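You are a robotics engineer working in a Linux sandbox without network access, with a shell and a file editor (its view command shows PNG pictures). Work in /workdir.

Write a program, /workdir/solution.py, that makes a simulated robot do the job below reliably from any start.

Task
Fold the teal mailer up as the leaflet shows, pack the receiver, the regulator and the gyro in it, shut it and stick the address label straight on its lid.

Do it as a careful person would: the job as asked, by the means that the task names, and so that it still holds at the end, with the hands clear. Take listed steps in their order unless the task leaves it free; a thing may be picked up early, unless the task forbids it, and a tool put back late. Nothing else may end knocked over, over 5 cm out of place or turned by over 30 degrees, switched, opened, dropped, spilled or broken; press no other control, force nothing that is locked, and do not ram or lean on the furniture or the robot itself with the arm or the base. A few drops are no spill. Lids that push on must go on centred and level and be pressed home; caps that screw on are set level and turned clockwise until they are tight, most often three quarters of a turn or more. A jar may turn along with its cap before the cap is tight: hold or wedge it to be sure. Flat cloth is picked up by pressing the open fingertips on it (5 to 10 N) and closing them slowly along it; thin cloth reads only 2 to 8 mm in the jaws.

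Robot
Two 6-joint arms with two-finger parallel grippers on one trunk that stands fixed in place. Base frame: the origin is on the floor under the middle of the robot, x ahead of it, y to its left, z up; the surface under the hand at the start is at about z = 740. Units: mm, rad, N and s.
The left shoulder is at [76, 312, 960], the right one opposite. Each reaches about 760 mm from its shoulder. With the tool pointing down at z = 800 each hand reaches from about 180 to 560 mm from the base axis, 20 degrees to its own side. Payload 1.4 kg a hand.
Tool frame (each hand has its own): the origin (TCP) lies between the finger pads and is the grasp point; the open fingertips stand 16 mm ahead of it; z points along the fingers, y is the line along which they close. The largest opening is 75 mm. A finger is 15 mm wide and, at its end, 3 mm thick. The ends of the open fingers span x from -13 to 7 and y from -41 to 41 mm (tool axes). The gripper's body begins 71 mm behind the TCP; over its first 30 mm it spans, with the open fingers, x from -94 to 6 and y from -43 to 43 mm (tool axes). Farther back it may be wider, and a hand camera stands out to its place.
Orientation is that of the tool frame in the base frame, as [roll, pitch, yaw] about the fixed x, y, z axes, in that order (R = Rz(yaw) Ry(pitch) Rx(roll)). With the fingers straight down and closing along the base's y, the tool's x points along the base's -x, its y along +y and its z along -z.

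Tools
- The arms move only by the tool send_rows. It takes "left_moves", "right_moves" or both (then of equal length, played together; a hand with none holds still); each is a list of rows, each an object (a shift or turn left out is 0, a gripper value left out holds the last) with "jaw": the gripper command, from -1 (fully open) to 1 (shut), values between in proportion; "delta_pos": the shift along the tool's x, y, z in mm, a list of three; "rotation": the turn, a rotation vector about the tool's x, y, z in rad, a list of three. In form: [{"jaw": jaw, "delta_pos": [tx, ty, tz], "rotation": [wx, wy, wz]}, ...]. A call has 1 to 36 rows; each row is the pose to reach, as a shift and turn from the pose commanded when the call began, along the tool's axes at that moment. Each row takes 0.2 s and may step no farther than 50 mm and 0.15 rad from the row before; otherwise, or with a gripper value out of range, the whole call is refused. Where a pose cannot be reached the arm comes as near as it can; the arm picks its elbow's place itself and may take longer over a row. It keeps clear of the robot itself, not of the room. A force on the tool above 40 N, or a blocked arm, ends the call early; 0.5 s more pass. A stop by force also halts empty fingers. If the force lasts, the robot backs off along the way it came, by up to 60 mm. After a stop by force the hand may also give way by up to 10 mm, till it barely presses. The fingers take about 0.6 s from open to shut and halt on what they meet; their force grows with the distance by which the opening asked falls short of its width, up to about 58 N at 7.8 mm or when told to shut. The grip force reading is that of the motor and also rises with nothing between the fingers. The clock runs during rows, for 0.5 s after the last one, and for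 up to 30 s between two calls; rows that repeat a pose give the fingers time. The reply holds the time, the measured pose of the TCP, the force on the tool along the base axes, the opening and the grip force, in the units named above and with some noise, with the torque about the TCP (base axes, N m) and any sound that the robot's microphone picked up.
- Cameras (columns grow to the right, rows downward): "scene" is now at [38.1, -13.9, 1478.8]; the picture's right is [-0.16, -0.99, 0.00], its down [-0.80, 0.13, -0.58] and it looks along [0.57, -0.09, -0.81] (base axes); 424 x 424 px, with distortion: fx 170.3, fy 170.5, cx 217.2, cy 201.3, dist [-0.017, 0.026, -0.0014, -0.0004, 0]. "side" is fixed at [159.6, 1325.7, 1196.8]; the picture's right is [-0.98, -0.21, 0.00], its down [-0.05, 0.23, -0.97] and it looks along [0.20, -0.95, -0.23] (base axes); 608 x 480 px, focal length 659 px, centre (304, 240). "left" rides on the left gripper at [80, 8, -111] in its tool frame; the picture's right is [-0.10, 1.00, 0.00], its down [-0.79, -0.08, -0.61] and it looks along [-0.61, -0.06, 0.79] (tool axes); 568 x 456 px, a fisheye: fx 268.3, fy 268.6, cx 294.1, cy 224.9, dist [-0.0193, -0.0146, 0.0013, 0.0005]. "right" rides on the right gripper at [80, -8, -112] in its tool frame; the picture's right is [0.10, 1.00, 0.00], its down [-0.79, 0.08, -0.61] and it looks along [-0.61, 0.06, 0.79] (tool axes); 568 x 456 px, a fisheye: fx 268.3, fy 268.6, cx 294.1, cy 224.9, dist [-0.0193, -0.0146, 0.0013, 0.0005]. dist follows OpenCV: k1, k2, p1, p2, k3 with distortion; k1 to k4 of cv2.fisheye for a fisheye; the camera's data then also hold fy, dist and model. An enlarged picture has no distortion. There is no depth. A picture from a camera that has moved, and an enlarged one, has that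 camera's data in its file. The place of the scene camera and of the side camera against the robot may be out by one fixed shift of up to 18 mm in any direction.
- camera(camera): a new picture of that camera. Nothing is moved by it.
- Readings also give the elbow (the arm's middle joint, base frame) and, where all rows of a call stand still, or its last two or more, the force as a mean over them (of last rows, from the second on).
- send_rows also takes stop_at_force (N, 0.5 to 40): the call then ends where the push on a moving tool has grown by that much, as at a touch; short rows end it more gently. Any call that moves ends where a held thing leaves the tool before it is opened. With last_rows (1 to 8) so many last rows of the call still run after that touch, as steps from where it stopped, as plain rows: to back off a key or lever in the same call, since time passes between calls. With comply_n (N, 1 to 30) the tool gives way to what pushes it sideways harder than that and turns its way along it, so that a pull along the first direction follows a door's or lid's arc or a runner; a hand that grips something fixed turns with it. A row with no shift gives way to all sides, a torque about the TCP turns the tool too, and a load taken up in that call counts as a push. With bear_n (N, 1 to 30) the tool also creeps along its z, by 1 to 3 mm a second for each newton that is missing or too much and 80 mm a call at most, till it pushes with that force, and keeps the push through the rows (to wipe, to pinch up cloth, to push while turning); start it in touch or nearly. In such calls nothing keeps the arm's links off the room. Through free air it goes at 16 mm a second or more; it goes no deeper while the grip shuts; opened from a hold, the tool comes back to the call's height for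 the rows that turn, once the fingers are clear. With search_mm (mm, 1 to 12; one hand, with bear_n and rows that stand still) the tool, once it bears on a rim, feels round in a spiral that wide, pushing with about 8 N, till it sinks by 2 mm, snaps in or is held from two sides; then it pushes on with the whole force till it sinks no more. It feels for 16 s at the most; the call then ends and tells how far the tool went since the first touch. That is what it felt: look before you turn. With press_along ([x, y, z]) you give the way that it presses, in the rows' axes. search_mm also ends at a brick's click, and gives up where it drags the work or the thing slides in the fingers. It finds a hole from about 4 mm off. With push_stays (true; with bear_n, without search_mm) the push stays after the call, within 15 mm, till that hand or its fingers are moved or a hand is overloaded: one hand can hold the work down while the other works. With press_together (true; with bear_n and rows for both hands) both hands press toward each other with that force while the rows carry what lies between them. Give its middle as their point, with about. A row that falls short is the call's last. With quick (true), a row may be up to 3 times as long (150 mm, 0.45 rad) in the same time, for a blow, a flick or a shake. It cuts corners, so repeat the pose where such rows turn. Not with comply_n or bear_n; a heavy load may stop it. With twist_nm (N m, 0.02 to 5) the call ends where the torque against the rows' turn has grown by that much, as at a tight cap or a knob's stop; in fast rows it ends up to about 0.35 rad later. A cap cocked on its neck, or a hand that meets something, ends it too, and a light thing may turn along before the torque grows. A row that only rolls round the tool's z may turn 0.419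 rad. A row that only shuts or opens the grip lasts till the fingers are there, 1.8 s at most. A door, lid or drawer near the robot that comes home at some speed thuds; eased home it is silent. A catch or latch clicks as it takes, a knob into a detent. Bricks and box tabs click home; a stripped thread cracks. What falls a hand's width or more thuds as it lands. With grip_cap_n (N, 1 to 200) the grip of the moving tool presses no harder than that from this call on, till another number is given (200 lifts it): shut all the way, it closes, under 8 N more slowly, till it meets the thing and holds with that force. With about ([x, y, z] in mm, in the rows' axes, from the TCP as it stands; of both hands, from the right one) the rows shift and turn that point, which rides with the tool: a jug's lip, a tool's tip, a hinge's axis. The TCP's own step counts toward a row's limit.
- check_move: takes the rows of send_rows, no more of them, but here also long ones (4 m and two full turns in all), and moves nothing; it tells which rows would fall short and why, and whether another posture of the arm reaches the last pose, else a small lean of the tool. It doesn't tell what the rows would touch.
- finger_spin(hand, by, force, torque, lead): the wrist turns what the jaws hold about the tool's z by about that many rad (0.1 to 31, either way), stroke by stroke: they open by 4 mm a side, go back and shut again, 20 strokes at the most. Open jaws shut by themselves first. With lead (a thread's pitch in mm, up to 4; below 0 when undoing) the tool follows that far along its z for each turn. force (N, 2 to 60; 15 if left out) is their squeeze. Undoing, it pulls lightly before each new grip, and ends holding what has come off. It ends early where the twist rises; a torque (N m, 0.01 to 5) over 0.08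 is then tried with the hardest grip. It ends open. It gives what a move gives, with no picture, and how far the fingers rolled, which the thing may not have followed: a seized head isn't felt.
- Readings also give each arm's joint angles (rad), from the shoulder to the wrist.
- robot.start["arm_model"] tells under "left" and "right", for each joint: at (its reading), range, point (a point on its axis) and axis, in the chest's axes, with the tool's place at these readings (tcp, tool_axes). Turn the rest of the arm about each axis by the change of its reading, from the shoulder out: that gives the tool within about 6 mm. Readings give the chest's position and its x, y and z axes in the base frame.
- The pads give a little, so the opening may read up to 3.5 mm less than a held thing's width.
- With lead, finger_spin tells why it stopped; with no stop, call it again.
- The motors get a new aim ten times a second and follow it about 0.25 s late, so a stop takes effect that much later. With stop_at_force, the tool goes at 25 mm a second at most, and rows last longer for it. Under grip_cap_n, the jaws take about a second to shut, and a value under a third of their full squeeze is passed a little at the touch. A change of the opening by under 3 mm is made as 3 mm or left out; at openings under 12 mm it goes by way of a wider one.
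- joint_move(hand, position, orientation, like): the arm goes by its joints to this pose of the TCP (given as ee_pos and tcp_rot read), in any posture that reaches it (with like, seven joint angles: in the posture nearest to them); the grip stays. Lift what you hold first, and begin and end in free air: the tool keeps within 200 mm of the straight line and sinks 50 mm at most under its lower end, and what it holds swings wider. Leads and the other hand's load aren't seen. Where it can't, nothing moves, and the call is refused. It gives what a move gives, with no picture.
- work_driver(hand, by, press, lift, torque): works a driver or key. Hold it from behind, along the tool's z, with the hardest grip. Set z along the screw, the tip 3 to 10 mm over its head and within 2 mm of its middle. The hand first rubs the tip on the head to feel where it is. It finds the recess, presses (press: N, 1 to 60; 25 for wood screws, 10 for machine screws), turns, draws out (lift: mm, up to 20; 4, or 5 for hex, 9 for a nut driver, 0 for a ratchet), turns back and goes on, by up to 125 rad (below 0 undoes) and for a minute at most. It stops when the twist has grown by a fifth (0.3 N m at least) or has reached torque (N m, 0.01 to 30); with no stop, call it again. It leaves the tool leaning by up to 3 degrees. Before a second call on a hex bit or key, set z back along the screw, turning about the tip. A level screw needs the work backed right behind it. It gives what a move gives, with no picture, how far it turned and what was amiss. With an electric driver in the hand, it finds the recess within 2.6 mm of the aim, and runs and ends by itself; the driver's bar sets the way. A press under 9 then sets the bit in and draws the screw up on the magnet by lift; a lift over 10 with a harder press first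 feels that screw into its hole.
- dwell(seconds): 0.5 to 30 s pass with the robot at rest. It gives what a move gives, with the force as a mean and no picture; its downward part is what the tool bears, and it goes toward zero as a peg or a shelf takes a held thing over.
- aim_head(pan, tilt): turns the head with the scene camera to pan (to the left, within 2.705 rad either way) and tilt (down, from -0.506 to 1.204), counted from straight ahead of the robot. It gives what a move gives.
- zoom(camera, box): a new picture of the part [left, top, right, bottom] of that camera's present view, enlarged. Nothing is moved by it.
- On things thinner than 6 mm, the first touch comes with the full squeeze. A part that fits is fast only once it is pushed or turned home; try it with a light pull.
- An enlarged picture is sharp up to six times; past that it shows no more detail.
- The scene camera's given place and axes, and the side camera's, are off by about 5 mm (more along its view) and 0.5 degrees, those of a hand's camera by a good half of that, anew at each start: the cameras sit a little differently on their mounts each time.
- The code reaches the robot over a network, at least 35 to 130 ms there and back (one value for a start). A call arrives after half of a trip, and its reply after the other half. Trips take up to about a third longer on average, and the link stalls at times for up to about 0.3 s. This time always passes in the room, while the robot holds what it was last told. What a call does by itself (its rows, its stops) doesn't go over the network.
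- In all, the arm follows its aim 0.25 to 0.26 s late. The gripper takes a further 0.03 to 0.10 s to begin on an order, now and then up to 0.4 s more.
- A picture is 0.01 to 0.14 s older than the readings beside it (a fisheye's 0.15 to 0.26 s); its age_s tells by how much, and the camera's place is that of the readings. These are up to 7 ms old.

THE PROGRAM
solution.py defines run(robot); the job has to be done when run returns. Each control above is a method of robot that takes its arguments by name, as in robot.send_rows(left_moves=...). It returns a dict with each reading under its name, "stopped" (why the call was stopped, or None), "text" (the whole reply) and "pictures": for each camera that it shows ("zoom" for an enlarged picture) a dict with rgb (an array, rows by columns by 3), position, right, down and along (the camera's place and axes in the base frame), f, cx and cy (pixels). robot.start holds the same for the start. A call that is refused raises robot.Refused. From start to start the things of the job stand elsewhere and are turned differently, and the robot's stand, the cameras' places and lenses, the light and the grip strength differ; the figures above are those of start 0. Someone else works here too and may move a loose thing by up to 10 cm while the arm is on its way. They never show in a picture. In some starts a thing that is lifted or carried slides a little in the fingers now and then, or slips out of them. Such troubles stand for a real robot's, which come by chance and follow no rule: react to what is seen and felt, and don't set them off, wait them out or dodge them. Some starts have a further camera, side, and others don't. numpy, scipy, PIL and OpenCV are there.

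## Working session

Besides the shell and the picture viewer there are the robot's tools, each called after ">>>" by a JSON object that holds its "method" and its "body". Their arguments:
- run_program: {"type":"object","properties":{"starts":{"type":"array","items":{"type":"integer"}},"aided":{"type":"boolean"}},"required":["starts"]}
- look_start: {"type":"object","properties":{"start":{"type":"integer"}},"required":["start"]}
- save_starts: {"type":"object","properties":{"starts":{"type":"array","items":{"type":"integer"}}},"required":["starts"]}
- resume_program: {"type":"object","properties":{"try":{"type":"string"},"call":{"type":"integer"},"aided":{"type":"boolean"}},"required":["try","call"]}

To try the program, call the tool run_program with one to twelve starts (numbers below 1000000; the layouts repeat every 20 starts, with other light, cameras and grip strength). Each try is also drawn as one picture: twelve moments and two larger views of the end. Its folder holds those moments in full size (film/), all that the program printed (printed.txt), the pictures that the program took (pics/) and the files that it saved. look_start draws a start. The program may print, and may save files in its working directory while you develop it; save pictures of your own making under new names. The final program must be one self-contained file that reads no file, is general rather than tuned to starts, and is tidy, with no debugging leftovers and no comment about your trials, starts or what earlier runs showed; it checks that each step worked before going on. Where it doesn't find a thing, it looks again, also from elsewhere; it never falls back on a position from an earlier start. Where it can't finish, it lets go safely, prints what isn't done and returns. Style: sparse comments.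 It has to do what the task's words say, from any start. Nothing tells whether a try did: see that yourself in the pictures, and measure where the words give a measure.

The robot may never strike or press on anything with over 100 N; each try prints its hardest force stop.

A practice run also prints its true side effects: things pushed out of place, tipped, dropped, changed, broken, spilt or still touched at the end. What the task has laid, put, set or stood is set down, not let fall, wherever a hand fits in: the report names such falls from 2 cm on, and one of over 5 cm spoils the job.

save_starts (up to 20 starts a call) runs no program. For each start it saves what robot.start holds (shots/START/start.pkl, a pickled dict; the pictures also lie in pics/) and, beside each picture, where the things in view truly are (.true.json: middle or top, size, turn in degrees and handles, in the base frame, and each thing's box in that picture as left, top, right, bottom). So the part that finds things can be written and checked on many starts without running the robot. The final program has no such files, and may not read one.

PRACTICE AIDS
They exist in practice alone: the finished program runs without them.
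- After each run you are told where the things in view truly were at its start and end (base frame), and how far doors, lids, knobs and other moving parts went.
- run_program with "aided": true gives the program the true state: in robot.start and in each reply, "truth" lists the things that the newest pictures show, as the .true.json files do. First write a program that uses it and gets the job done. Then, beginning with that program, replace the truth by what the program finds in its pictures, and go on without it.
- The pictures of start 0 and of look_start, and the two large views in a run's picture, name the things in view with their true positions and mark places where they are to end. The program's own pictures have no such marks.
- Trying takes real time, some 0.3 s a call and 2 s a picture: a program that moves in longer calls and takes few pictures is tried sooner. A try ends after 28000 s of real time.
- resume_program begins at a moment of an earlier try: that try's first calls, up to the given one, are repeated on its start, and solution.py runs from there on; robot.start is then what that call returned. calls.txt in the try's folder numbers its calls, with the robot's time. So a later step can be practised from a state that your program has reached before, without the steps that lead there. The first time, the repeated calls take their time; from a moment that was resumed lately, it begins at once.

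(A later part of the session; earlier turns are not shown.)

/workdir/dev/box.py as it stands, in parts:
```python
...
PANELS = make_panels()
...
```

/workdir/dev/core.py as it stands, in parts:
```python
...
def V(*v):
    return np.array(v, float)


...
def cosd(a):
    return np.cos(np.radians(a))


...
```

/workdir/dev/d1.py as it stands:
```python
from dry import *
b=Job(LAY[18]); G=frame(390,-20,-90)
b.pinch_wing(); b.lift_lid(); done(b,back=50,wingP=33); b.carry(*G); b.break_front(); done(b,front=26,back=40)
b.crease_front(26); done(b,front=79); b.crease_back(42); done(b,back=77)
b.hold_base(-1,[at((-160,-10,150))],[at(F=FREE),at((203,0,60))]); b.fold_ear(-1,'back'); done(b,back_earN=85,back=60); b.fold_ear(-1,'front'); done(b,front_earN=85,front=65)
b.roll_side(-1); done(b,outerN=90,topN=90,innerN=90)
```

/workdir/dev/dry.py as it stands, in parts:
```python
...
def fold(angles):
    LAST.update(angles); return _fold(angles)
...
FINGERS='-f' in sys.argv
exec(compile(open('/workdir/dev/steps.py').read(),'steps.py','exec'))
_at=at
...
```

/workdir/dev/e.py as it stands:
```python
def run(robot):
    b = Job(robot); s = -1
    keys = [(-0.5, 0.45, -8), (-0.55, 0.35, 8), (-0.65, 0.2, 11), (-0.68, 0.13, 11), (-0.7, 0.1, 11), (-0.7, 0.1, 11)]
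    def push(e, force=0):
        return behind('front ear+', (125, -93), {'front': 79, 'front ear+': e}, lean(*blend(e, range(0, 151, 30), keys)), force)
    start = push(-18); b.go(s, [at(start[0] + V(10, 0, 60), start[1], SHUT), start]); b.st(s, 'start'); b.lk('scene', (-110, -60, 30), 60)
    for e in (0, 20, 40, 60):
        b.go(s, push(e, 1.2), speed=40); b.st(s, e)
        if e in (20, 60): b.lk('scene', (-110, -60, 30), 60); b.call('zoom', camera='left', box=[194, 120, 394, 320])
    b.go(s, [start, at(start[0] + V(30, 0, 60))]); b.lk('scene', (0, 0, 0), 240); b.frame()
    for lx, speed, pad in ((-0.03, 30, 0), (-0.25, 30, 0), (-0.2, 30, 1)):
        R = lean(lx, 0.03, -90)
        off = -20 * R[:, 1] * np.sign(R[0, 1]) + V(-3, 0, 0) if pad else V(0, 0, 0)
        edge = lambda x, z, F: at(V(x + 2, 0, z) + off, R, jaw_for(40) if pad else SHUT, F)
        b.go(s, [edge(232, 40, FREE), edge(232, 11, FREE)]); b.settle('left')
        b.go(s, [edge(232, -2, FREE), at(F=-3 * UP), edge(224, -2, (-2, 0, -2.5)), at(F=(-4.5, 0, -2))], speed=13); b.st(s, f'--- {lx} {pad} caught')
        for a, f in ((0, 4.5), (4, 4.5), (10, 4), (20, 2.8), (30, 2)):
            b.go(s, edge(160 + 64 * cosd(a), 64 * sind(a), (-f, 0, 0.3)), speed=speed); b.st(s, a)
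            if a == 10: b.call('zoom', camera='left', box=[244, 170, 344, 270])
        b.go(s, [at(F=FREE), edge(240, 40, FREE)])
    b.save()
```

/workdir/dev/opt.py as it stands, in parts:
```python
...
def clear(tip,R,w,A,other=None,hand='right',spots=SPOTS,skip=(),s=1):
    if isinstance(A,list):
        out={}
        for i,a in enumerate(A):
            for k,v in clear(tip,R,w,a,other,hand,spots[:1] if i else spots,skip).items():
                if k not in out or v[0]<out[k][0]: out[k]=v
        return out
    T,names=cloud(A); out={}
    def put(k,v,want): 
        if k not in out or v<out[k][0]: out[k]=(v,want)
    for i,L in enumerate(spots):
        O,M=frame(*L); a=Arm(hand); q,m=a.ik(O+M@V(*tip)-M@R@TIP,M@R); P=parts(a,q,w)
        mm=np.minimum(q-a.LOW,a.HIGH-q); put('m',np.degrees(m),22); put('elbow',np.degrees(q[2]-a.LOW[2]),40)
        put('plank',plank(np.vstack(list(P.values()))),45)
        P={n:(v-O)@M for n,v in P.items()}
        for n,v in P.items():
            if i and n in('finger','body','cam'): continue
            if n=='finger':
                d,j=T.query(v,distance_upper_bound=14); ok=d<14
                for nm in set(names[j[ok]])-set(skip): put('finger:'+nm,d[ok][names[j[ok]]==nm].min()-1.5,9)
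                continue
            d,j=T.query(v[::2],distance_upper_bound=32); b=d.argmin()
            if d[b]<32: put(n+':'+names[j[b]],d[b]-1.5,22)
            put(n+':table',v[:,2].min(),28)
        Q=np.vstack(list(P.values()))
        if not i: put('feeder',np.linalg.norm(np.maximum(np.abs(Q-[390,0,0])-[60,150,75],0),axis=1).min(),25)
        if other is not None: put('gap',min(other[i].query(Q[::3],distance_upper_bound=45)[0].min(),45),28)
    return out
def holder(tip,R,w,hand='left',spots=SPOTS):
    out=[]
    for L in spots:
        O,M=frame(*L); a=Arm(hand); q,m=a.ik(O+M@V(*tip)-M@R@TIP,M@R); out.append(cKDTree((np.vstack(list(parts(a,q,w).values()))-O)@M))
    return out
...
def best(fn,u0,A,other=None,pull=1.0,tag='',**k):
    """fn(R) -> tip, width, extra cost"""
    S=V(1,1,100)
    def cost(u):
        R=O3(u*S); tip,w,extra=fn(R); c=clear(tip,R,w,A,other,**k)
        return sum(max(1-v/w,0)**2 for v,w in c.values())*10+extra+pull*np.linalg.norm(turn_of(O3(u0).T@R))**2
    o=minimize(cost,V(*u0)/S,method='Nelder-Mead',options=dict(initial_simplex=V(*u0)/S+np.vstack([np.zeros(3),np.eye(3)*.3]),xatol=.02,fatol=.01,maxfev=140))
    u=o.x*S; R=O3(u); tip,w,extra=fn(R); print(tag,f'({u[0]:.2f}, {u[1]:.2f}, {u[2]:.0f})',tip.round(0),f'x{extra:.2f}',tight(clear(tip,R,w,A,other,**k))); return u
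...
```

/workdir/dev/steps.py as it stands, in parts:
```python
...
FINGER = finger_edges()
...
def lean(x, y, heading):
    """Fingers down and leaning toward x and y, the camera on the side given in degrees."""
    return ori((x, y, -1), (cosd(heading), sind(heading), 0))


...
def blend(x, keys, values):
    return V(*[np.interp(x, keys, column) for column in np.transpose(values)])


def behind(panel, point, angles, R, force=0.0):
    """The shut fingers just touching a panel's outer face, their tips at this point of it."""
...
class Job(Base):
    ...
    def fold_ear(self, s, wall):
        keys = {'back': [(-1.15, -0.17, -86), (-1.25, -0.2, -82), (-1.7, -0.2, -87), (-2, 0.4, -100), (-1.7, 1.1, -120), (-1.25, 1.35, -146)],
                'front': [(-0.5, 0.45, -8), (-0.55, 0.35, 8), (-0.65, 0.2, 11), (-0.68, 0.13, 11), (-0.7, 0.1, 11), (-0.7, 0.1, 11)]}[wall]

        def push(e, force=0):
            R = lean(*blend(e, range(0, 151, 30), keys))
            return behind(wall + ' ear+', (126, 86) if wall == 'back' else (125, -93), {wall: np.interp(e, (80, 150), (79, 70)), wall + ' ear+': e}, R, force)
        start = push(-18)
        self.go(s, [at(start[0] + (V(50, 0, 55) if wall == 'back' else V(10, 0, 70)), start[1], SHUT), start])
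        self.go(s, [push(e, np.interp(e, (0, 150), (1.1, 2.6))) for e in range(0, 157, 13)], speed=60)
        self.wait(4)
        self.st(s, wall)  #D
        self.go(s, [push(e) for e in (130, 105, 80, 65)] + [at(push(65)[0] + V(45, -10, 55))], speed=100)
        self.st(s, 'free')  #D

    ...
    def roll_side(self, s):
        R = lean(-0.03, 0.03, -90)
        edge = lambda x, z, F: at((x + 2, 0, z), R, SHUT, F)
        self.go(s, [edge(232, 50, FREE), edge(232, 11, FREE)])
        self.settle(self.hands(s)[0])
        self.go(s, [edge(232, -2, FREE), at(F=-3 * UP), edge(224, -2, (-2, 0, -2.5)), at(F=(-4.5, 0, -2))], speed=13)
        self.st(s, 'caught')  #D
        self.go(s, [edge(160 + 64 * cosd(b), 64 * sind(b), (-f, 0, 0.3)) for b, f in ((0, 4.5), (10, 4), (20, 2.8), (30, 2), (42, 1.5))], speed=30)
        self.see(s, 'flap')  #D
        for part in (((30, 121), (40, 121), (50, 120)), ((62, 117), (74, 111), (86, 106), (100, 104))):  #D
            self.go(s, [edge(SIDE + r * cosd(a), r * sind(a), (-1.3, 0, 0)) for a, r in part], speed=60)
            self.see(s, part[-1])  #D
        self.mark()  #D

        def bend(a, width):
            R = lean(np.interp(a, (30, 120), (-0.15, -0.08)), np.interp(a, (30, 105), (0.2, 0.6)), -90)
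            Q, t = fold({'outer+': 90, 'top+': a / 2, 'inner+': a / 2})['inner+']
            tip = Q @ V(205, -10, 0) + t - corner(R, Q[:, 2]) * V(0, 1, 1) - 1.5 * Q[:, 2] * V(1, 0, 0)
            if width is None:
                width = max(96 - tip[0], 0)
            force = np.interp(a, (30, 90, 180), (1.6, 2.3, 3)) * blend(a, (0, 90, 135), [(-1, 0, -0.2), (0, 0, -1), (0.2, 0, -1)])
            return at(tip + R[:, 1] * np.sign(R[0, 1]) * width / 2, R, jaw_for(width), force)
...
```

>>> {"method": "resume_program", "body": {"try": "042_start18", "call": 54, "aided": true}}

```text
start 18: the program ran to its end; ended at 205 s after 39 calls; force stops 0; side effects: ml box is still touched; picture: runs/043_start18/film.png
truly, at the start (base frame, mm): teal mailer middle [311.0, -14.0, 741.0], turned -72.0 degrees; receiver middle [422.0, 374.0, 752.0], turned -10.0 degrees; teal mailer inside top [315.0, -13.0, 743.0], turned -72.0 degrees; regulator middle [412.0, 300.0, 753.0], turned -3.0 degrees; gyro middle [432.0, 449.0, 752.0], turned -1.0 degrees; address label middle [358.0, -368.0, 815.0], turned -70.0 degrees; teal mailer front wall middle [227.0, -40.0, 741.0], turned to 0.0 degrees (shut 90.0, open 0.0); sunscreen middle [265.0, 585.0, 781.0], turned -100.0 degrees; teal mailer right front ear middle [263.0, -150.0, 741.0], turned to -0.0 degrees (shut 90.0, open 0.0); teal mailer right outer wall middle [349.0, -133.0, 741.0], turned to -0.0 degrees (shut 90.0, open 0.0); teal mailer right wall top middle [359.0, -166.0, 741.0], turned to 0.0 degrees (shut 90.0, open 0.0); teal mailer back wall middle [395.0, 13.0, 741.0], turned to -0.0 degrees (shut 90.0, open 0.0); teal mailer left front ear middle [194.0, 69.0, 741.0], turned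 to -0.0 degrees (shut 90.0, open 0.0); teal mailer right back ear middle [428.0, -97.0, 741.0], turned to 0.0 degrees (shut 90.0, open 0.0); teal mailer left outer wall middle [273.0, 105.0, 741.0], turned to -0.0 degrees (shut 90.0, open 0.0); teal mailer right inner wall middle [370.0, -199.0, 741.0], turned to 0.0 degrees (shut 90.0, open 0.0)
truly, at the end (base frame, mm): teal mailer middle [389.0, -2.0, 741.0], turned -99.0 degrees; receiver middle [422.0, 374.0, 752.0], turned -10.0 degrees; teal mailer inside top [393.0, -3.0, 743.0], turned -99.0 degrees; regulator middle [412.0, 300.0, 753.0], turned -3.0 degrees; gyro middle [432.0, 449.0, 752.0], turned -1.0 degrees; address label middle [358.0, -368.0, 815.0], turned -70.0 degrees; teal mailer left inner wall middle [418.0, 190.0, 742.0], turned to -0.0 degrees (shut 90.0, open 0.0); teal mailer right outer wall middle [370.0, -126.0, 742.0], turned to 0.0 degrees (shut 90.0, open 0.0); teal mailer right front ear middle [307.0, -106.0, 770.0], turned to -1.1 degrees (shut 90.0, open 0.0); teal mailer front wall middle [325.0, 8.0, 772.0], turned to 74.7 degrees (shut 90.0, open 0.0); teal mailer left wall top middle [413.0, 156.0, 742.0], turned to -0.3 degrees (shut 90.0, open 0.0); teal mailer right back ear middle [443.0, -127.0, 767.0], turned to -1.1 degrees (shut 90.0, open 0.0); teal mailer back wall middle [460.0, -13.0, 769.0], turned to 59.5 degrees (shut 90.0, open 0.0); teal mailer right wall top middle [364.0, -160.0, 742.0], turned to 0.0 degrees (shut 90.0, open 0.0); teal mailer left outer wall middle [408.0, 122.0, 742.0], turned to 0.2 degrees (shut 90.0, open 0.0); teal mailer left front ear middle [346.0, 121.0, 771.0], turned to 7.1 degrees (shut 90.0, open 0.0)
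truly, parts that move: teal mailer front wall turns from 90 (shut) to 0 (open) degrees: 0 at the start, 0 to 90.8 on the way, 74.7 at the end; teal mailer right front ear turns from 90 (shut) to 0 (open) degrees: -0 at the start, -1.2 to -0 on the way, -1.1 at the end; teal mailer right outer wall turns from 90 (shut) to 0 (open) degrees: -0 at the start, -0 to -0 on the way, 0 at the end; teal mailer right wall top turns from 90 (shut) to 0 (open) degrees: 0 at the start, 0 to 0 on the way, 0 at the end; teal mailer back wall turns from 90 (shut) to 0 (open) degrees: -0 at the start, -0 to 75.5 on the way, 59.5 at the end; teal mailer left front ear turns from 90 (shut) to 0 (open) degrees: -0 at the start, -1.2 to 20.4 on the way, 7.1 at the end; teal mailer right back ear turns from 90 (shut) to 0 (open) degrees: 0 at the start, -1.2 to 0 on the way, -1.1 at the end; teal mailer left outer wall turns from 90 (shut) to 0 (open) degrees: -0 at the start, -0 to 4.1 on the way, 0.2 at the end
[55] start  l 121,-82,33 d 0,2,1 F 1,1,3 box 0,0,1 0 Lfe=6 F=80 B=60
[57] 0  l 123,-62,39 d 2,-6,-3 F 0,-2,1 box 0,0,1 0 Lfe=9 F=80 B=60
[58] 20  l 124,-55,39 d 1,-2,-1 F 0,-3,0 box 0,0,1 0 Lfe=12 F=86 B=60
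[61] 40  l 122,-49,39 d 0,2,2 F 0,-3,0 box 0,0,1 0 Lfe=18 F=90 B=60
[62] 60  l 117,-48,38 d -2,10,4 F 0,-4,1 box 0,0,1 0 Lfe=20 F=91 B=60
[68] --- -0.03 0 caught  l 224,0,-1 d 2,0,-1 F 4,-1,2 box 0,0,1 0 F=80 B=60 Lfe=7
[69] 0  l 224,0,3 d 2,0,-3 F 4,-1,-2 box 0,0,1 0 F=80 B=60 Lfe=7
[70] 4  l 224,0,4 d 2,0,0 F 4,0,-1 box 0,0,1 0 F=79 B=60 Lfe=7
[71] 10  l 223,0,12 d 2,0,-1 F 3,0,-1 box 0,0,1 0 Li=2 Lt=2 F=79 B=60 Lo=3 Lfe=7
[73] 20  l 213,1,23 d 9,-1,-2 F -1,-1,0 box 0,0,1 0 F=79 B=60 Lfe=7
[74] 30  l 207,1,33 d 10,-1,-1 F 1,0,-1 box 0,0,1 0 F=79 B=60 Lfe=7
[77] --- -0.25 0 caught  l 223,0,-1 d 3,0,-1 F 6,1,2 box 0,0,1 0 F=79 B=60 Lfe=7
[78] 0  l 223,0,1 d 3,0,-1 F 4,0,-1 box 0,0,1 0 F=79 B=60 Lfe=7
[79] 4  l 223,1,5 d 3,-1,0 F 5,0,-1 box 0,0,1 0 F=79 B=60 Lo=2 Lfe=7
[80] 10  l 223,1,13 d 2,-1,-2 F 3,0,-1 box 0,0,1 0 Li=3 Lt=3 F=79 B=60 Lo=4 Lfe=7
[82] 20  l 222,1,22 d 1,-1,0 F 2,0,-1 box 0,0,1 0 Li=6 Lt=7 F=77 B=60 Lo=4 Lfe=7
[83] 30  l 218,1,31 d -1,-1,1 F 2,1,-1 box 0,0,1 0 Li=10 Lt=11 F=75 B=60 Lo=4 Lfe=8
[86] --- -0.2 1 caught  l 201,1,3 d 2,-1,-1 F 5,-2,2 w40 box 0,0,1 0 F=75 B=60 Lfe=7
[87] 0  l 202,1,5 d 2,-1,-1 F 4,-2,-1 w40 box 0,0,1 0 F=75 B=60 Lfe=7
[88] 4  l 202,1,9 d 2,-1,-1 F 4,-1,-1 w40 box 0,0,1 0 F=75 Lo=2 B=60 Lfe=7
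[89] 10  l 201,1,15 d 1,-1,0 F 2,1,-2 w40 box 0,0,1 0 Lt=2 F=75 Lo=4 B=60 Lfe=7
[91] 20  l 200,1,26 d 0,-1,0 F 3,-1,-1 w40 box 0,0,1 0 Li=6 Lt=6 F=75 Lo=4 B=60 Lfe=7
[92] 30  l 189,1,37 d 5,-1,-1 F 1,-1,-1 w40 box 0,0,1 0 F=75 B=60 Lfe=7
MARK 93
```

```bash
cd /workdir; ./mont 43 5 270 all
```

```text
(1350, 540) 10
```

View /workdir/pics/a.png

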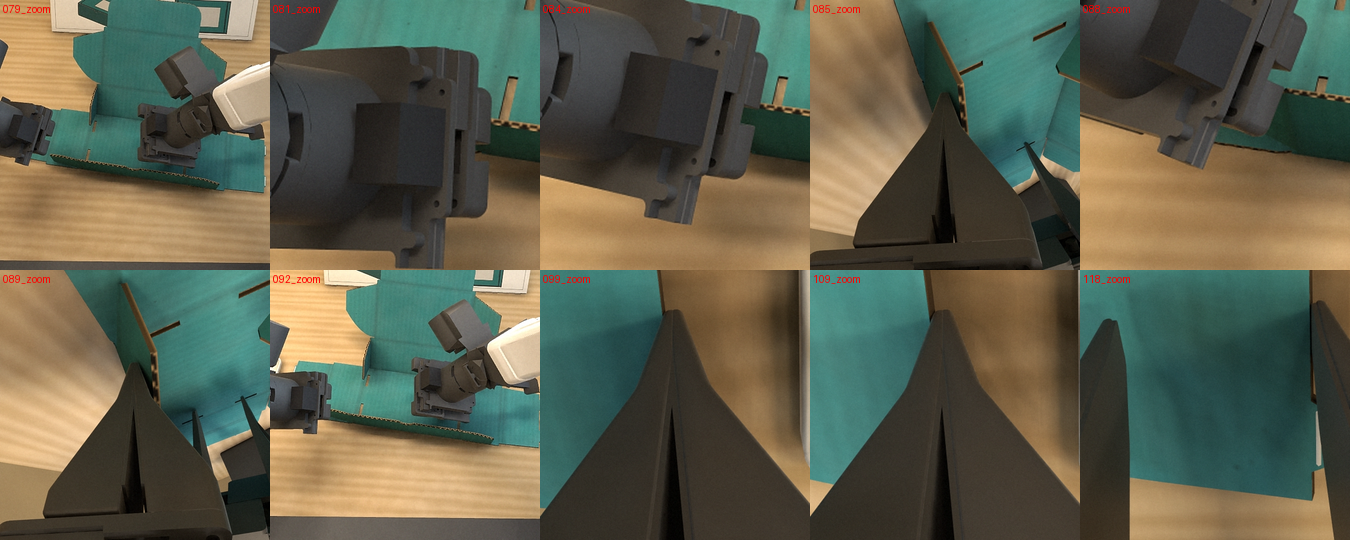

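```bash
cd /workdir/dev; cat > o1.py <<'EOF'
from opt import *
import opt
A={'front':79,'back':60,'wing+':33,'back ear+':85}
other=holder((-45,0,3),lean(.55,.12,175),44)
def low(point,A):
    outline=np.array(PANELS['front ear+'][3],np.float32)
    def fn(R):
        p=behind('front ear+',point,A,R)[0]; Q,t=fold(A)['front ear+']
        P=(np.vstack([FINGER,FINGER*V(1,-1,1)])@R.T+p-t)@Q; P=P[[cv2.pointPolygonTest(outline,(x,y),True)>-3 for x,y,z in P]]
        w=np.exp((P[:,2]-P[:,2].max())/1.5); c=(P[:,:2]*w[:,None]).sum(0)/w.sum(); fn.c=(c*[1,-1]-[90,56.5]).round()
        return p,0,.01*max(point[0]-3-c[0],0)**2+.005*max(point[1]-5-c[1],0)**2*max(cosd(A['front ear+']),.3)
    return fn
u=(-.7,.4,20)
for e in (0,30,60,90,120,150):
    B={**A,'front ear+':e,'front':np.interp(e,(80,150),(82,68))}; f=low((np.interp(e,(30,90),(134,127)),np.interp(e,(30,120),(-80,-86))),B); u=best(f,u,B,other,skip=('front ear+',),tag=f'front {e}',pull=1,spots=[(390,20,-90),(390,-90,-90),(390,90,-90)]); print('   contact',f.c)
EOF
sed -i "s/put('m',np.degrees(m),22)/put('m j%d'%(mm.argmin()+1),np.degrees(m),18)/" opt.py; python3 o1.py
```

```text
front 0 (-0.57, 0.29, 17) [134. -66.  24.] x0.00 m j6=18
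   contact [52. 28.]
front 30 (-0.61, 0.40, 17) [130. -42.  27.] x0.01 m j3=18
   contact [42. 30.]
front 60 (-1.10, 0.54, 9) [115. -28.  31.] x0.05 m j6=18
   contact [36. 34.]
front 90 (-1.43, 0.47, 6) [ 95. -25.  35.] x0.04 
   contact [33. 37.]
front 120 (-1.49, 0.29, 8) [ 77. -31.  40.] x0.08 
   contact [34. 42.]
front 150 (-1.38, 0.02, 11) [ 61. -46.  38.] x0.04 cam:table=28
   contact [37. 39.]
```

```bash
cd /workdir/dev; python3 - <<'EOF'
s=open('steps.py').read()
s=s.replace("[(-0.5, 0.45, -8), (-0.55, 0.35, 8), (-0.65, 0.2, 11), (-0.68, 0.13, 11), (-0.7, 0.1, 11), (-0.7, 0.1, 11)]","[(-0.6, 0.3, 16), (-0.65, 0.4, 16), (-0.9, 0.45, 11), (-1, 0.35, 9), (-1, 0.25, 9), (-1, 0.1, 10)]")
s=s.replace("(126, 86) if wall == 'back' else (125, -93)","blend(e, (30, 100), [(132, 80), (127, 85)]) * (1, 1 if wall == 'back' else -1)")
s=s.replace("np.interp(e, (0, 150), (1.1, 2.6))","np.interp(e, (0, 150), (1.5, 2.6))")
s=s.replace("R = lean(-0.03, 0.03, -90)","R = lean(-0.25, 0.03, -90)")
s=s.replace("((0, 4.5), (10, 4), (20, 2.8), (30, 2), (42, 1.5))","((0, 5), (10, 5), (20, 5), (30, 4.2), (42, 3.2))")
s=s.replace("(-1.3, 0, 0)) for a, r","(-np.interp(a, (30, 60), (2.5, 1.7)), 0, 0)) for a, r")
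s=s.replace("(1.6, 2.3, 3))","(2.6, 3.2, 3.8))")
s=s.replace("np.interp(a, (30, 120), (-0.15, -0.08))","np.interp(a, (30, 120), (-0.25, -0.08))")
open('steps.py','w').write(s)
EOF
python3 d1.py | grep "fold_ear\|roll"; sed -i "s/^    b.hold_base(-1.*/    b.fold_ear(-1,'front'); look()/" e.py; cd ..; ./mk dev/e.py 42 54
```

```text
  roll_side:210 l finger:table=12
  roll_side:212 l finger:table=14
  roll_side:237 l plank=26
```

>>> {"method": "resume_program", "body": {"try": "042_start18", "call": 54, "aided": true}}

```text
start 18: the program ran to its end; ended at 205 s after 39 calls; force stops 0; side effects: ml box is still touched; picture: runs/044_start18/film.png
truly, at the start (base frame, mm): teal mailer middle [311.0, -14.0, 741.0], turned -72.0 degrees; receiver middle [422.0, 374.0, 752.0], turned -10.0 degrees; teal mailer inside top [315.0, -13.0, 743.0], turned -72.0 degrees; regulator middle [412.0, 300.0, 753.0], turned -3.0 degrees; gyro middle [432.0, 449.0, 752.0], turned -1.0 degrees; address label middle [358.0, -368.0, 815.0], turned -70.0 degrees; teal mailer front wall middle [227.0, -40.0, 741.0], turned to 0.0 degrees (shut 90.0, open 0.0); sunscreen middle [265.0, 585.0, 781.0], turned -100.0 degrees; teal mailer right front ear middle [263.0, -150.0, 741.0], turned to -0.0 degrees (shut 90.0, open 0.0); teal mailer right outer wall middle [349.0, -133.0, 741.0], turned to -0.0 degrees (shut 90.0, open 0.0); teal mailer right wall top middle [359.0, -166.0, 741.0], turned to 0.0 degrees (shut 90.0, open 0.0); teal mailer back wall middle [395.0, 13.0, 741.0], turned to -0.0 degrees (shut 90.0, open 0.0); teal mailer left front ear middle [194.0, 69.0, 741.0], turned to -0.0 degrees (shut 90.0, open 0.0); teal mailer right back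 ear middle [428.0, -97.0, 741.0], turned to 0.0 degrees (shut 90.0, open 0.0); teal mailer left outer wall middle [273.0, 105.0, 741.0], turned to -0.0 degrees (shut 90.0, open 0.0); teal mailer right inner wall middle [370.0, -199.0, 741.0], turned to 0.0 degrees (shut 90.0, open 0.0)
truly, at the end (base frame, mm): teal mailer middle [389.0, -2.0, 741.0], turned -99.0 degrees; receiver middle [422.0, 374.0, 752.0], turned -10.0 degrees; teal mailer inside top [393.0, -3.0, 743.0], turned -99.0 degrees; regulator middle [412.0, 300.0, 753.0], turned -3.0 degrees; gyro middle [432.0, 449.0, 752.0], turned -1.0 degrees; address label middle [358.0, -368.0, 815.0], turned -70.0 degrees; teal mailer left inner wall middle [418.0, 190.0, 742.0], turned to -0.3 degrees (shut 90.0, open 0.0); teal mailer right outer wall middle [370.0, -126.0, 742.0], turned to 0.0 degrees (shut 90.0, open 0.0); teal mailer right front ear middle [307.0, -106.0, 770.0], turned to -1.1 degrees (shut 90.0, open 0.0); teal mailer front wall middle [325.0, 8.0, 772.0], turned to 74.8 degrees (shut 90.0, open 0.0); teal mailer left wall top middle [413.0, 156.0, 742.0], turned to -0.6 degrees (shut 90.0, open 0.0); teal mailer right back ear middle [443.0, -127.0, 767.0], turned to -1.1 degrees (shut 90.0, open 0.0); teal mailer back wall middle [460.0, -13.0, 769.0], turned to 59.5 degrees (shut 90.0, open 0.0); teal mailer right wall top middle [364.0, -160.0, 742.0], turned to 0.0 degrees (shut 90.0, open 0.0); teal mailer left outer wall middle [408.0, 122.0, 742.0], turned to 0.6 degrees (shut 90.0, open 0.0); teal mailer left front ear middle [346.0, 121.0, 771.0], turned to 7.2 degrees (shut 90.0, open 0.0)
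truly, parts that move: teal mailer front wall turns from 90 (shut) to 0 (open) degrees: 0 at the start, 0 to 90.8 on the way, 74.8 at the end; teal mailer right front ear turns from 90 (shut) to 0 (open) degrees: -0 at the start, -1.2 to -0 on the way, -1.1 at the end; teal mailer right outer wall turns from 90 (shut) to 0 (open) degrees: -0 at the start, -0 to -0 on the way, 0 at the end; teal mailer right wall top turns from 90 (shut) to 0 (open) degrees: 0 at the start, 0 to 0 on the way, 0 at the end; teal mailer back wall turns from 90 (shut) to 0 (open) degrees: -0 at the start, -0 to 59.5 on the way, 59.5 at the end; teal mailer left front ear turns from 90 (shut) to 0 (open) degrees: -0 at the start, -0 to 20.2 on the way, 7.2 at the end; teal mailer right back ear turns from 90 (shut) to 0 (open) degrees: 0 at the start, -1.1 to 0 on the way, -1.1 at the end; teal mailer left outer wall turns from 90 (shut) to 0 (open) degrees: -0 at the start, -0 to 4 on the way, 0.6 at the end
[55] start  l 122,-83,33 d -1,2,1 F 0,1,3 box 0,0,1 0 Lfe=6 F=80 B=60
[57] 0  l 124,-62,39 d 1,-6,-3 F 0,-1,2 box 0,0,1 0 Lfe=8 F=80 B=60
[58] 20  l 124,-55,39 d 1,-2,-1 F 0,-2,0 box 0,0,1 0 Lfe=12 F=86 B=60
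[61] 40  l 121,-49,39 d 0,2,2 F 1,-2,0 box 0,0,1 0 Lfe=18 F=90 B=60
[62] 60  l 117,-48,38 d -2,10,4 F 0,-4,0 box 0,0,1 0 Lfe=20 F=91 B=60
[68] --- -0.03 0 caught  l 224,0,-1 d 2,0,-1 F 4,-1,1 box 0,0,1 0 F=80 B=60 Lfe=7
[69] 0  l 224,0,2 d 2,0,-2 F 4,0,0 box 0,0,1 0 F=80 B=60 Lfe=7
[70] 4  l 224,0,4 d 2,0,1 F 4,1,-1 box 0,0,1 0 F=79 B=60 Lfe=7
[71] 10  l 223,0,12 d 2,0,-1 F 4,2,-2 box 0,0,1 0 Li=3 Lt=3 F=79 B=60 Lo=3 Lfe=7
[73] 20  l 221,-1,23 d 1,1,-1 F 2,-3,0 box 0,0,1 0 Li=7 Lt=7 F=78 B=60 Lo=4 Lfe=7
[74] 30  l 218,-1,31 d -1,1,1 F 3,0,-2 box 0,0,1 0 Li=10 Lt=11 F=76 B=60 Lo=4 Lfe=7
[77] --- -0.25 0 caught  l 223,0,-1 d 3,0,-1 F 4,1,1 box 0,0,1 0 F=75 B=60 Lfe=7
[78] 0  l 223,0,0 d 3,0,0 F 5,1,-2 box 0,0,1 0 F=75 B=60 Lfe=7
[79] 4  l 223,0,5 d 3,0,-1 F 4,0,-2 box 0,0,1 0 F=75 B=60 Lo=2 Lfe=7
[80] 10  l 223,0,12 d 2,0,-1 F 3,-1,-1 box 0,0,1 0 Li=2 Lt=2 F=75 B=60 Lo=3 Lfe=7
[82] 20  l 213,-1,24 d 9,1,-2 F 0,-1,0 box 0,0,1 0 F=75 B=60 Lfe=7
[83] 30  l 210,0,34 d 8,0,-2 F 1,1,-2 box 0,0,1 0 F=75 B=60 Lfe=7
[86] --- -0.2 1 caught  l 201,-1,3 d 2,1,-1 F 4,-1,0 w40 box 0,0,1 0 F=75 B=60 Lfe=7
[87] 0  l 201,0,5 d 2,0,-1 F 4,0,-1 w40 box 0,0,1 0 F=75 B=60 Lfe=7
[88] 4  l 201,-1,9 d 2,1,0 F 4,1,-1 w40 box 0,0,1 0 F=75 Lo=2 B=60 Lfe=7
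[89] 10  l 201,0,16 d 1,0,-1 F 3,1,-1 w40 box 0,0,1 0 Li=2 Lt=2 F=75 Lo=4 B=60 Lfe=7
[91] 20  l 200,-1,25 d -1,1,1 F 3,0,-2 w40 box 0,0,1 0 Li=6 Lt=6 F=75 Lo=4 B=60 Lfe=7
[92] 30  l 197,0,36 d -2,0,0 F 2,3,-1 w40 box 0,0,1 0 Li=11 Lt=12 F=75 Lo=4 B=60 Lfe=7
MARK 93
```

```bash
cd /workdir; ls; ls dev; cat mk; cat dev/e.py; wc -l dev/*.py
```

```text
__pycache__
dev
dump.py
dump2.py
mk
mont
pics
runs
shots
solution.py
start0
box.py
cal.py
core.py
d1.py
devlib.py
dry.py
e.py
e1.py
e2.py
e3.py
e4.py
e5.py
e6.py
geo.py
lag.py
lay.py
lg.py
lib0.py
mkcal.py
o1.py
o2.py
opt.py
ortho.py
pnp.pkl
pnp.py
steps.py
t1.py
t10.py
t11.py
t12.py
t13.py
t2.py
t3.py
t4.py
t5.py
t6.py
t7.py
t8.py
t9.py
#!/bin/bash
# mk exp.py [run call]
cd /workdir; { cat dev/core.py dev/box.py dev/cal.py; if [ -n "$2" ]; then echo "STATE = '$(base64 -w0 runs/$(printf %03d $2)_*/state$3.pkl)'"; else echo "STATE = None"; fi; cat dev/devlib.py dev/steps.py $1; } > solution.py; python3 -m py_compile solution.py
def run(robot):
    b = Job(robot); s = -1
    keys = [(-0.5, 0.45, -8), (-0.55, 0.35, 8), (-0.65, 0.2, 11), (-0.68, 0.13, 11), (-0.7, 0.1, 11), (-0.7, 0.1, 11)]
    def push(e, force=0):
        return behind('front ear+', (125, -93), {'front': 79, 'front ear+': e}, lean(*blend(e, range(0, 151, 30), keys)), force)
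    start = push(-18); b.go(s, [at(start[0] + V(10, 0, 60), start[1], SHUT), start]); b.st(s, 'start'); b.lk('scene', (-110, -60, 30), 60)
    for e in (0, 20, 40, 60):
        b.go(s, push(e, 1.2), speed=40); b.st(s, e)
        if e in (20, 60): b.lk('scene', (-110, -60, 30), 60); b.call('zoom', camera='left', box=[194, 120, 394, 320])
    b.go(s, [start, at(start[0] + V(30, 0, 60))]); b.lk('scene', (0, 0, 0), 240); b.frame()
    for lx, speed, pad in ((-0.03, 30, 0), (-0.25, 30, 0), (-0.2, 30, 1)):
        R = lean(lx, 0.03, -90)
        off = -20 * R[:, 1] * np.sign(R[0, 1]) + V(-3, 0, 0) if pad else V(0, 0, 0)
        edge = lambda x, z, F: at(V(x + 2, 0, z) + off, R, jaw_for(40) if pad else SHUT, F)
        b.go(s, [edge(232, 40, FREE), edge(232, 11, FREE)]); b.settle('left')
        b.go(s, [edge(232, -2, FREE), at(F=-3 * UP), edge(224, -2, (-2, 0, -2.5)), at(F=(-4.5, 0, -2))], speed=13); b.st(s, f'--- {lx} {pad} caught')
        for a, f in ((0, 4.5), (4, 4.5), (10, 4), (20, 2.8), (30, 2)):
            b.go(s, edge(160 + 64 * cosd(a), 64 * sind(a), (-f, 0, 0.3)), speed=speed); b.st(s, a)
            if a == 10: b.call('zoom', camera='left', box=[244, 170, 344, 270])
        b.go(s, [at(F=FREE), edge(240, 40, FREE)])
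    b.save()
   51 dev/box.py
    1 dev/cal.py
  271 dev/core.py
    6 dev/d1.py
   43 dev/devlib.py
   98 dev/dry.py
   21 dev/e.py
   22 dev/e1.py
   17 dev/e2.py
   39 dev/e3.py
   14 dev/e4.py
   37 dev/e5.py
   26 dev/e6.py
   62 dev/geo.py
   17 dev/lag.py
   23 dev/lay.py
    5 dev/lg.py
   98 dev/lib0.py
   18 dev/mkcal.py
   15 dev/o1.py
    5 dev/o2.py
   61 dev/opt.py
   15 dev/ortho.py
   84 dev/pnp.py
  240 dev/steps.py
   13 dev/t1.py
   13 dev/t10.py
   17 dev/t11.py
   12 dev/t12.py
   15 dev/t13.py
   43 dev/t2.py
   31 dev/t3.py
   48 dev/t4.py
   25 dev/t5.py
   17 dev/t6.py
   11 dev/t7.py
   17 dev/t8.py
   15 dev/t9.py
 1566 total
```

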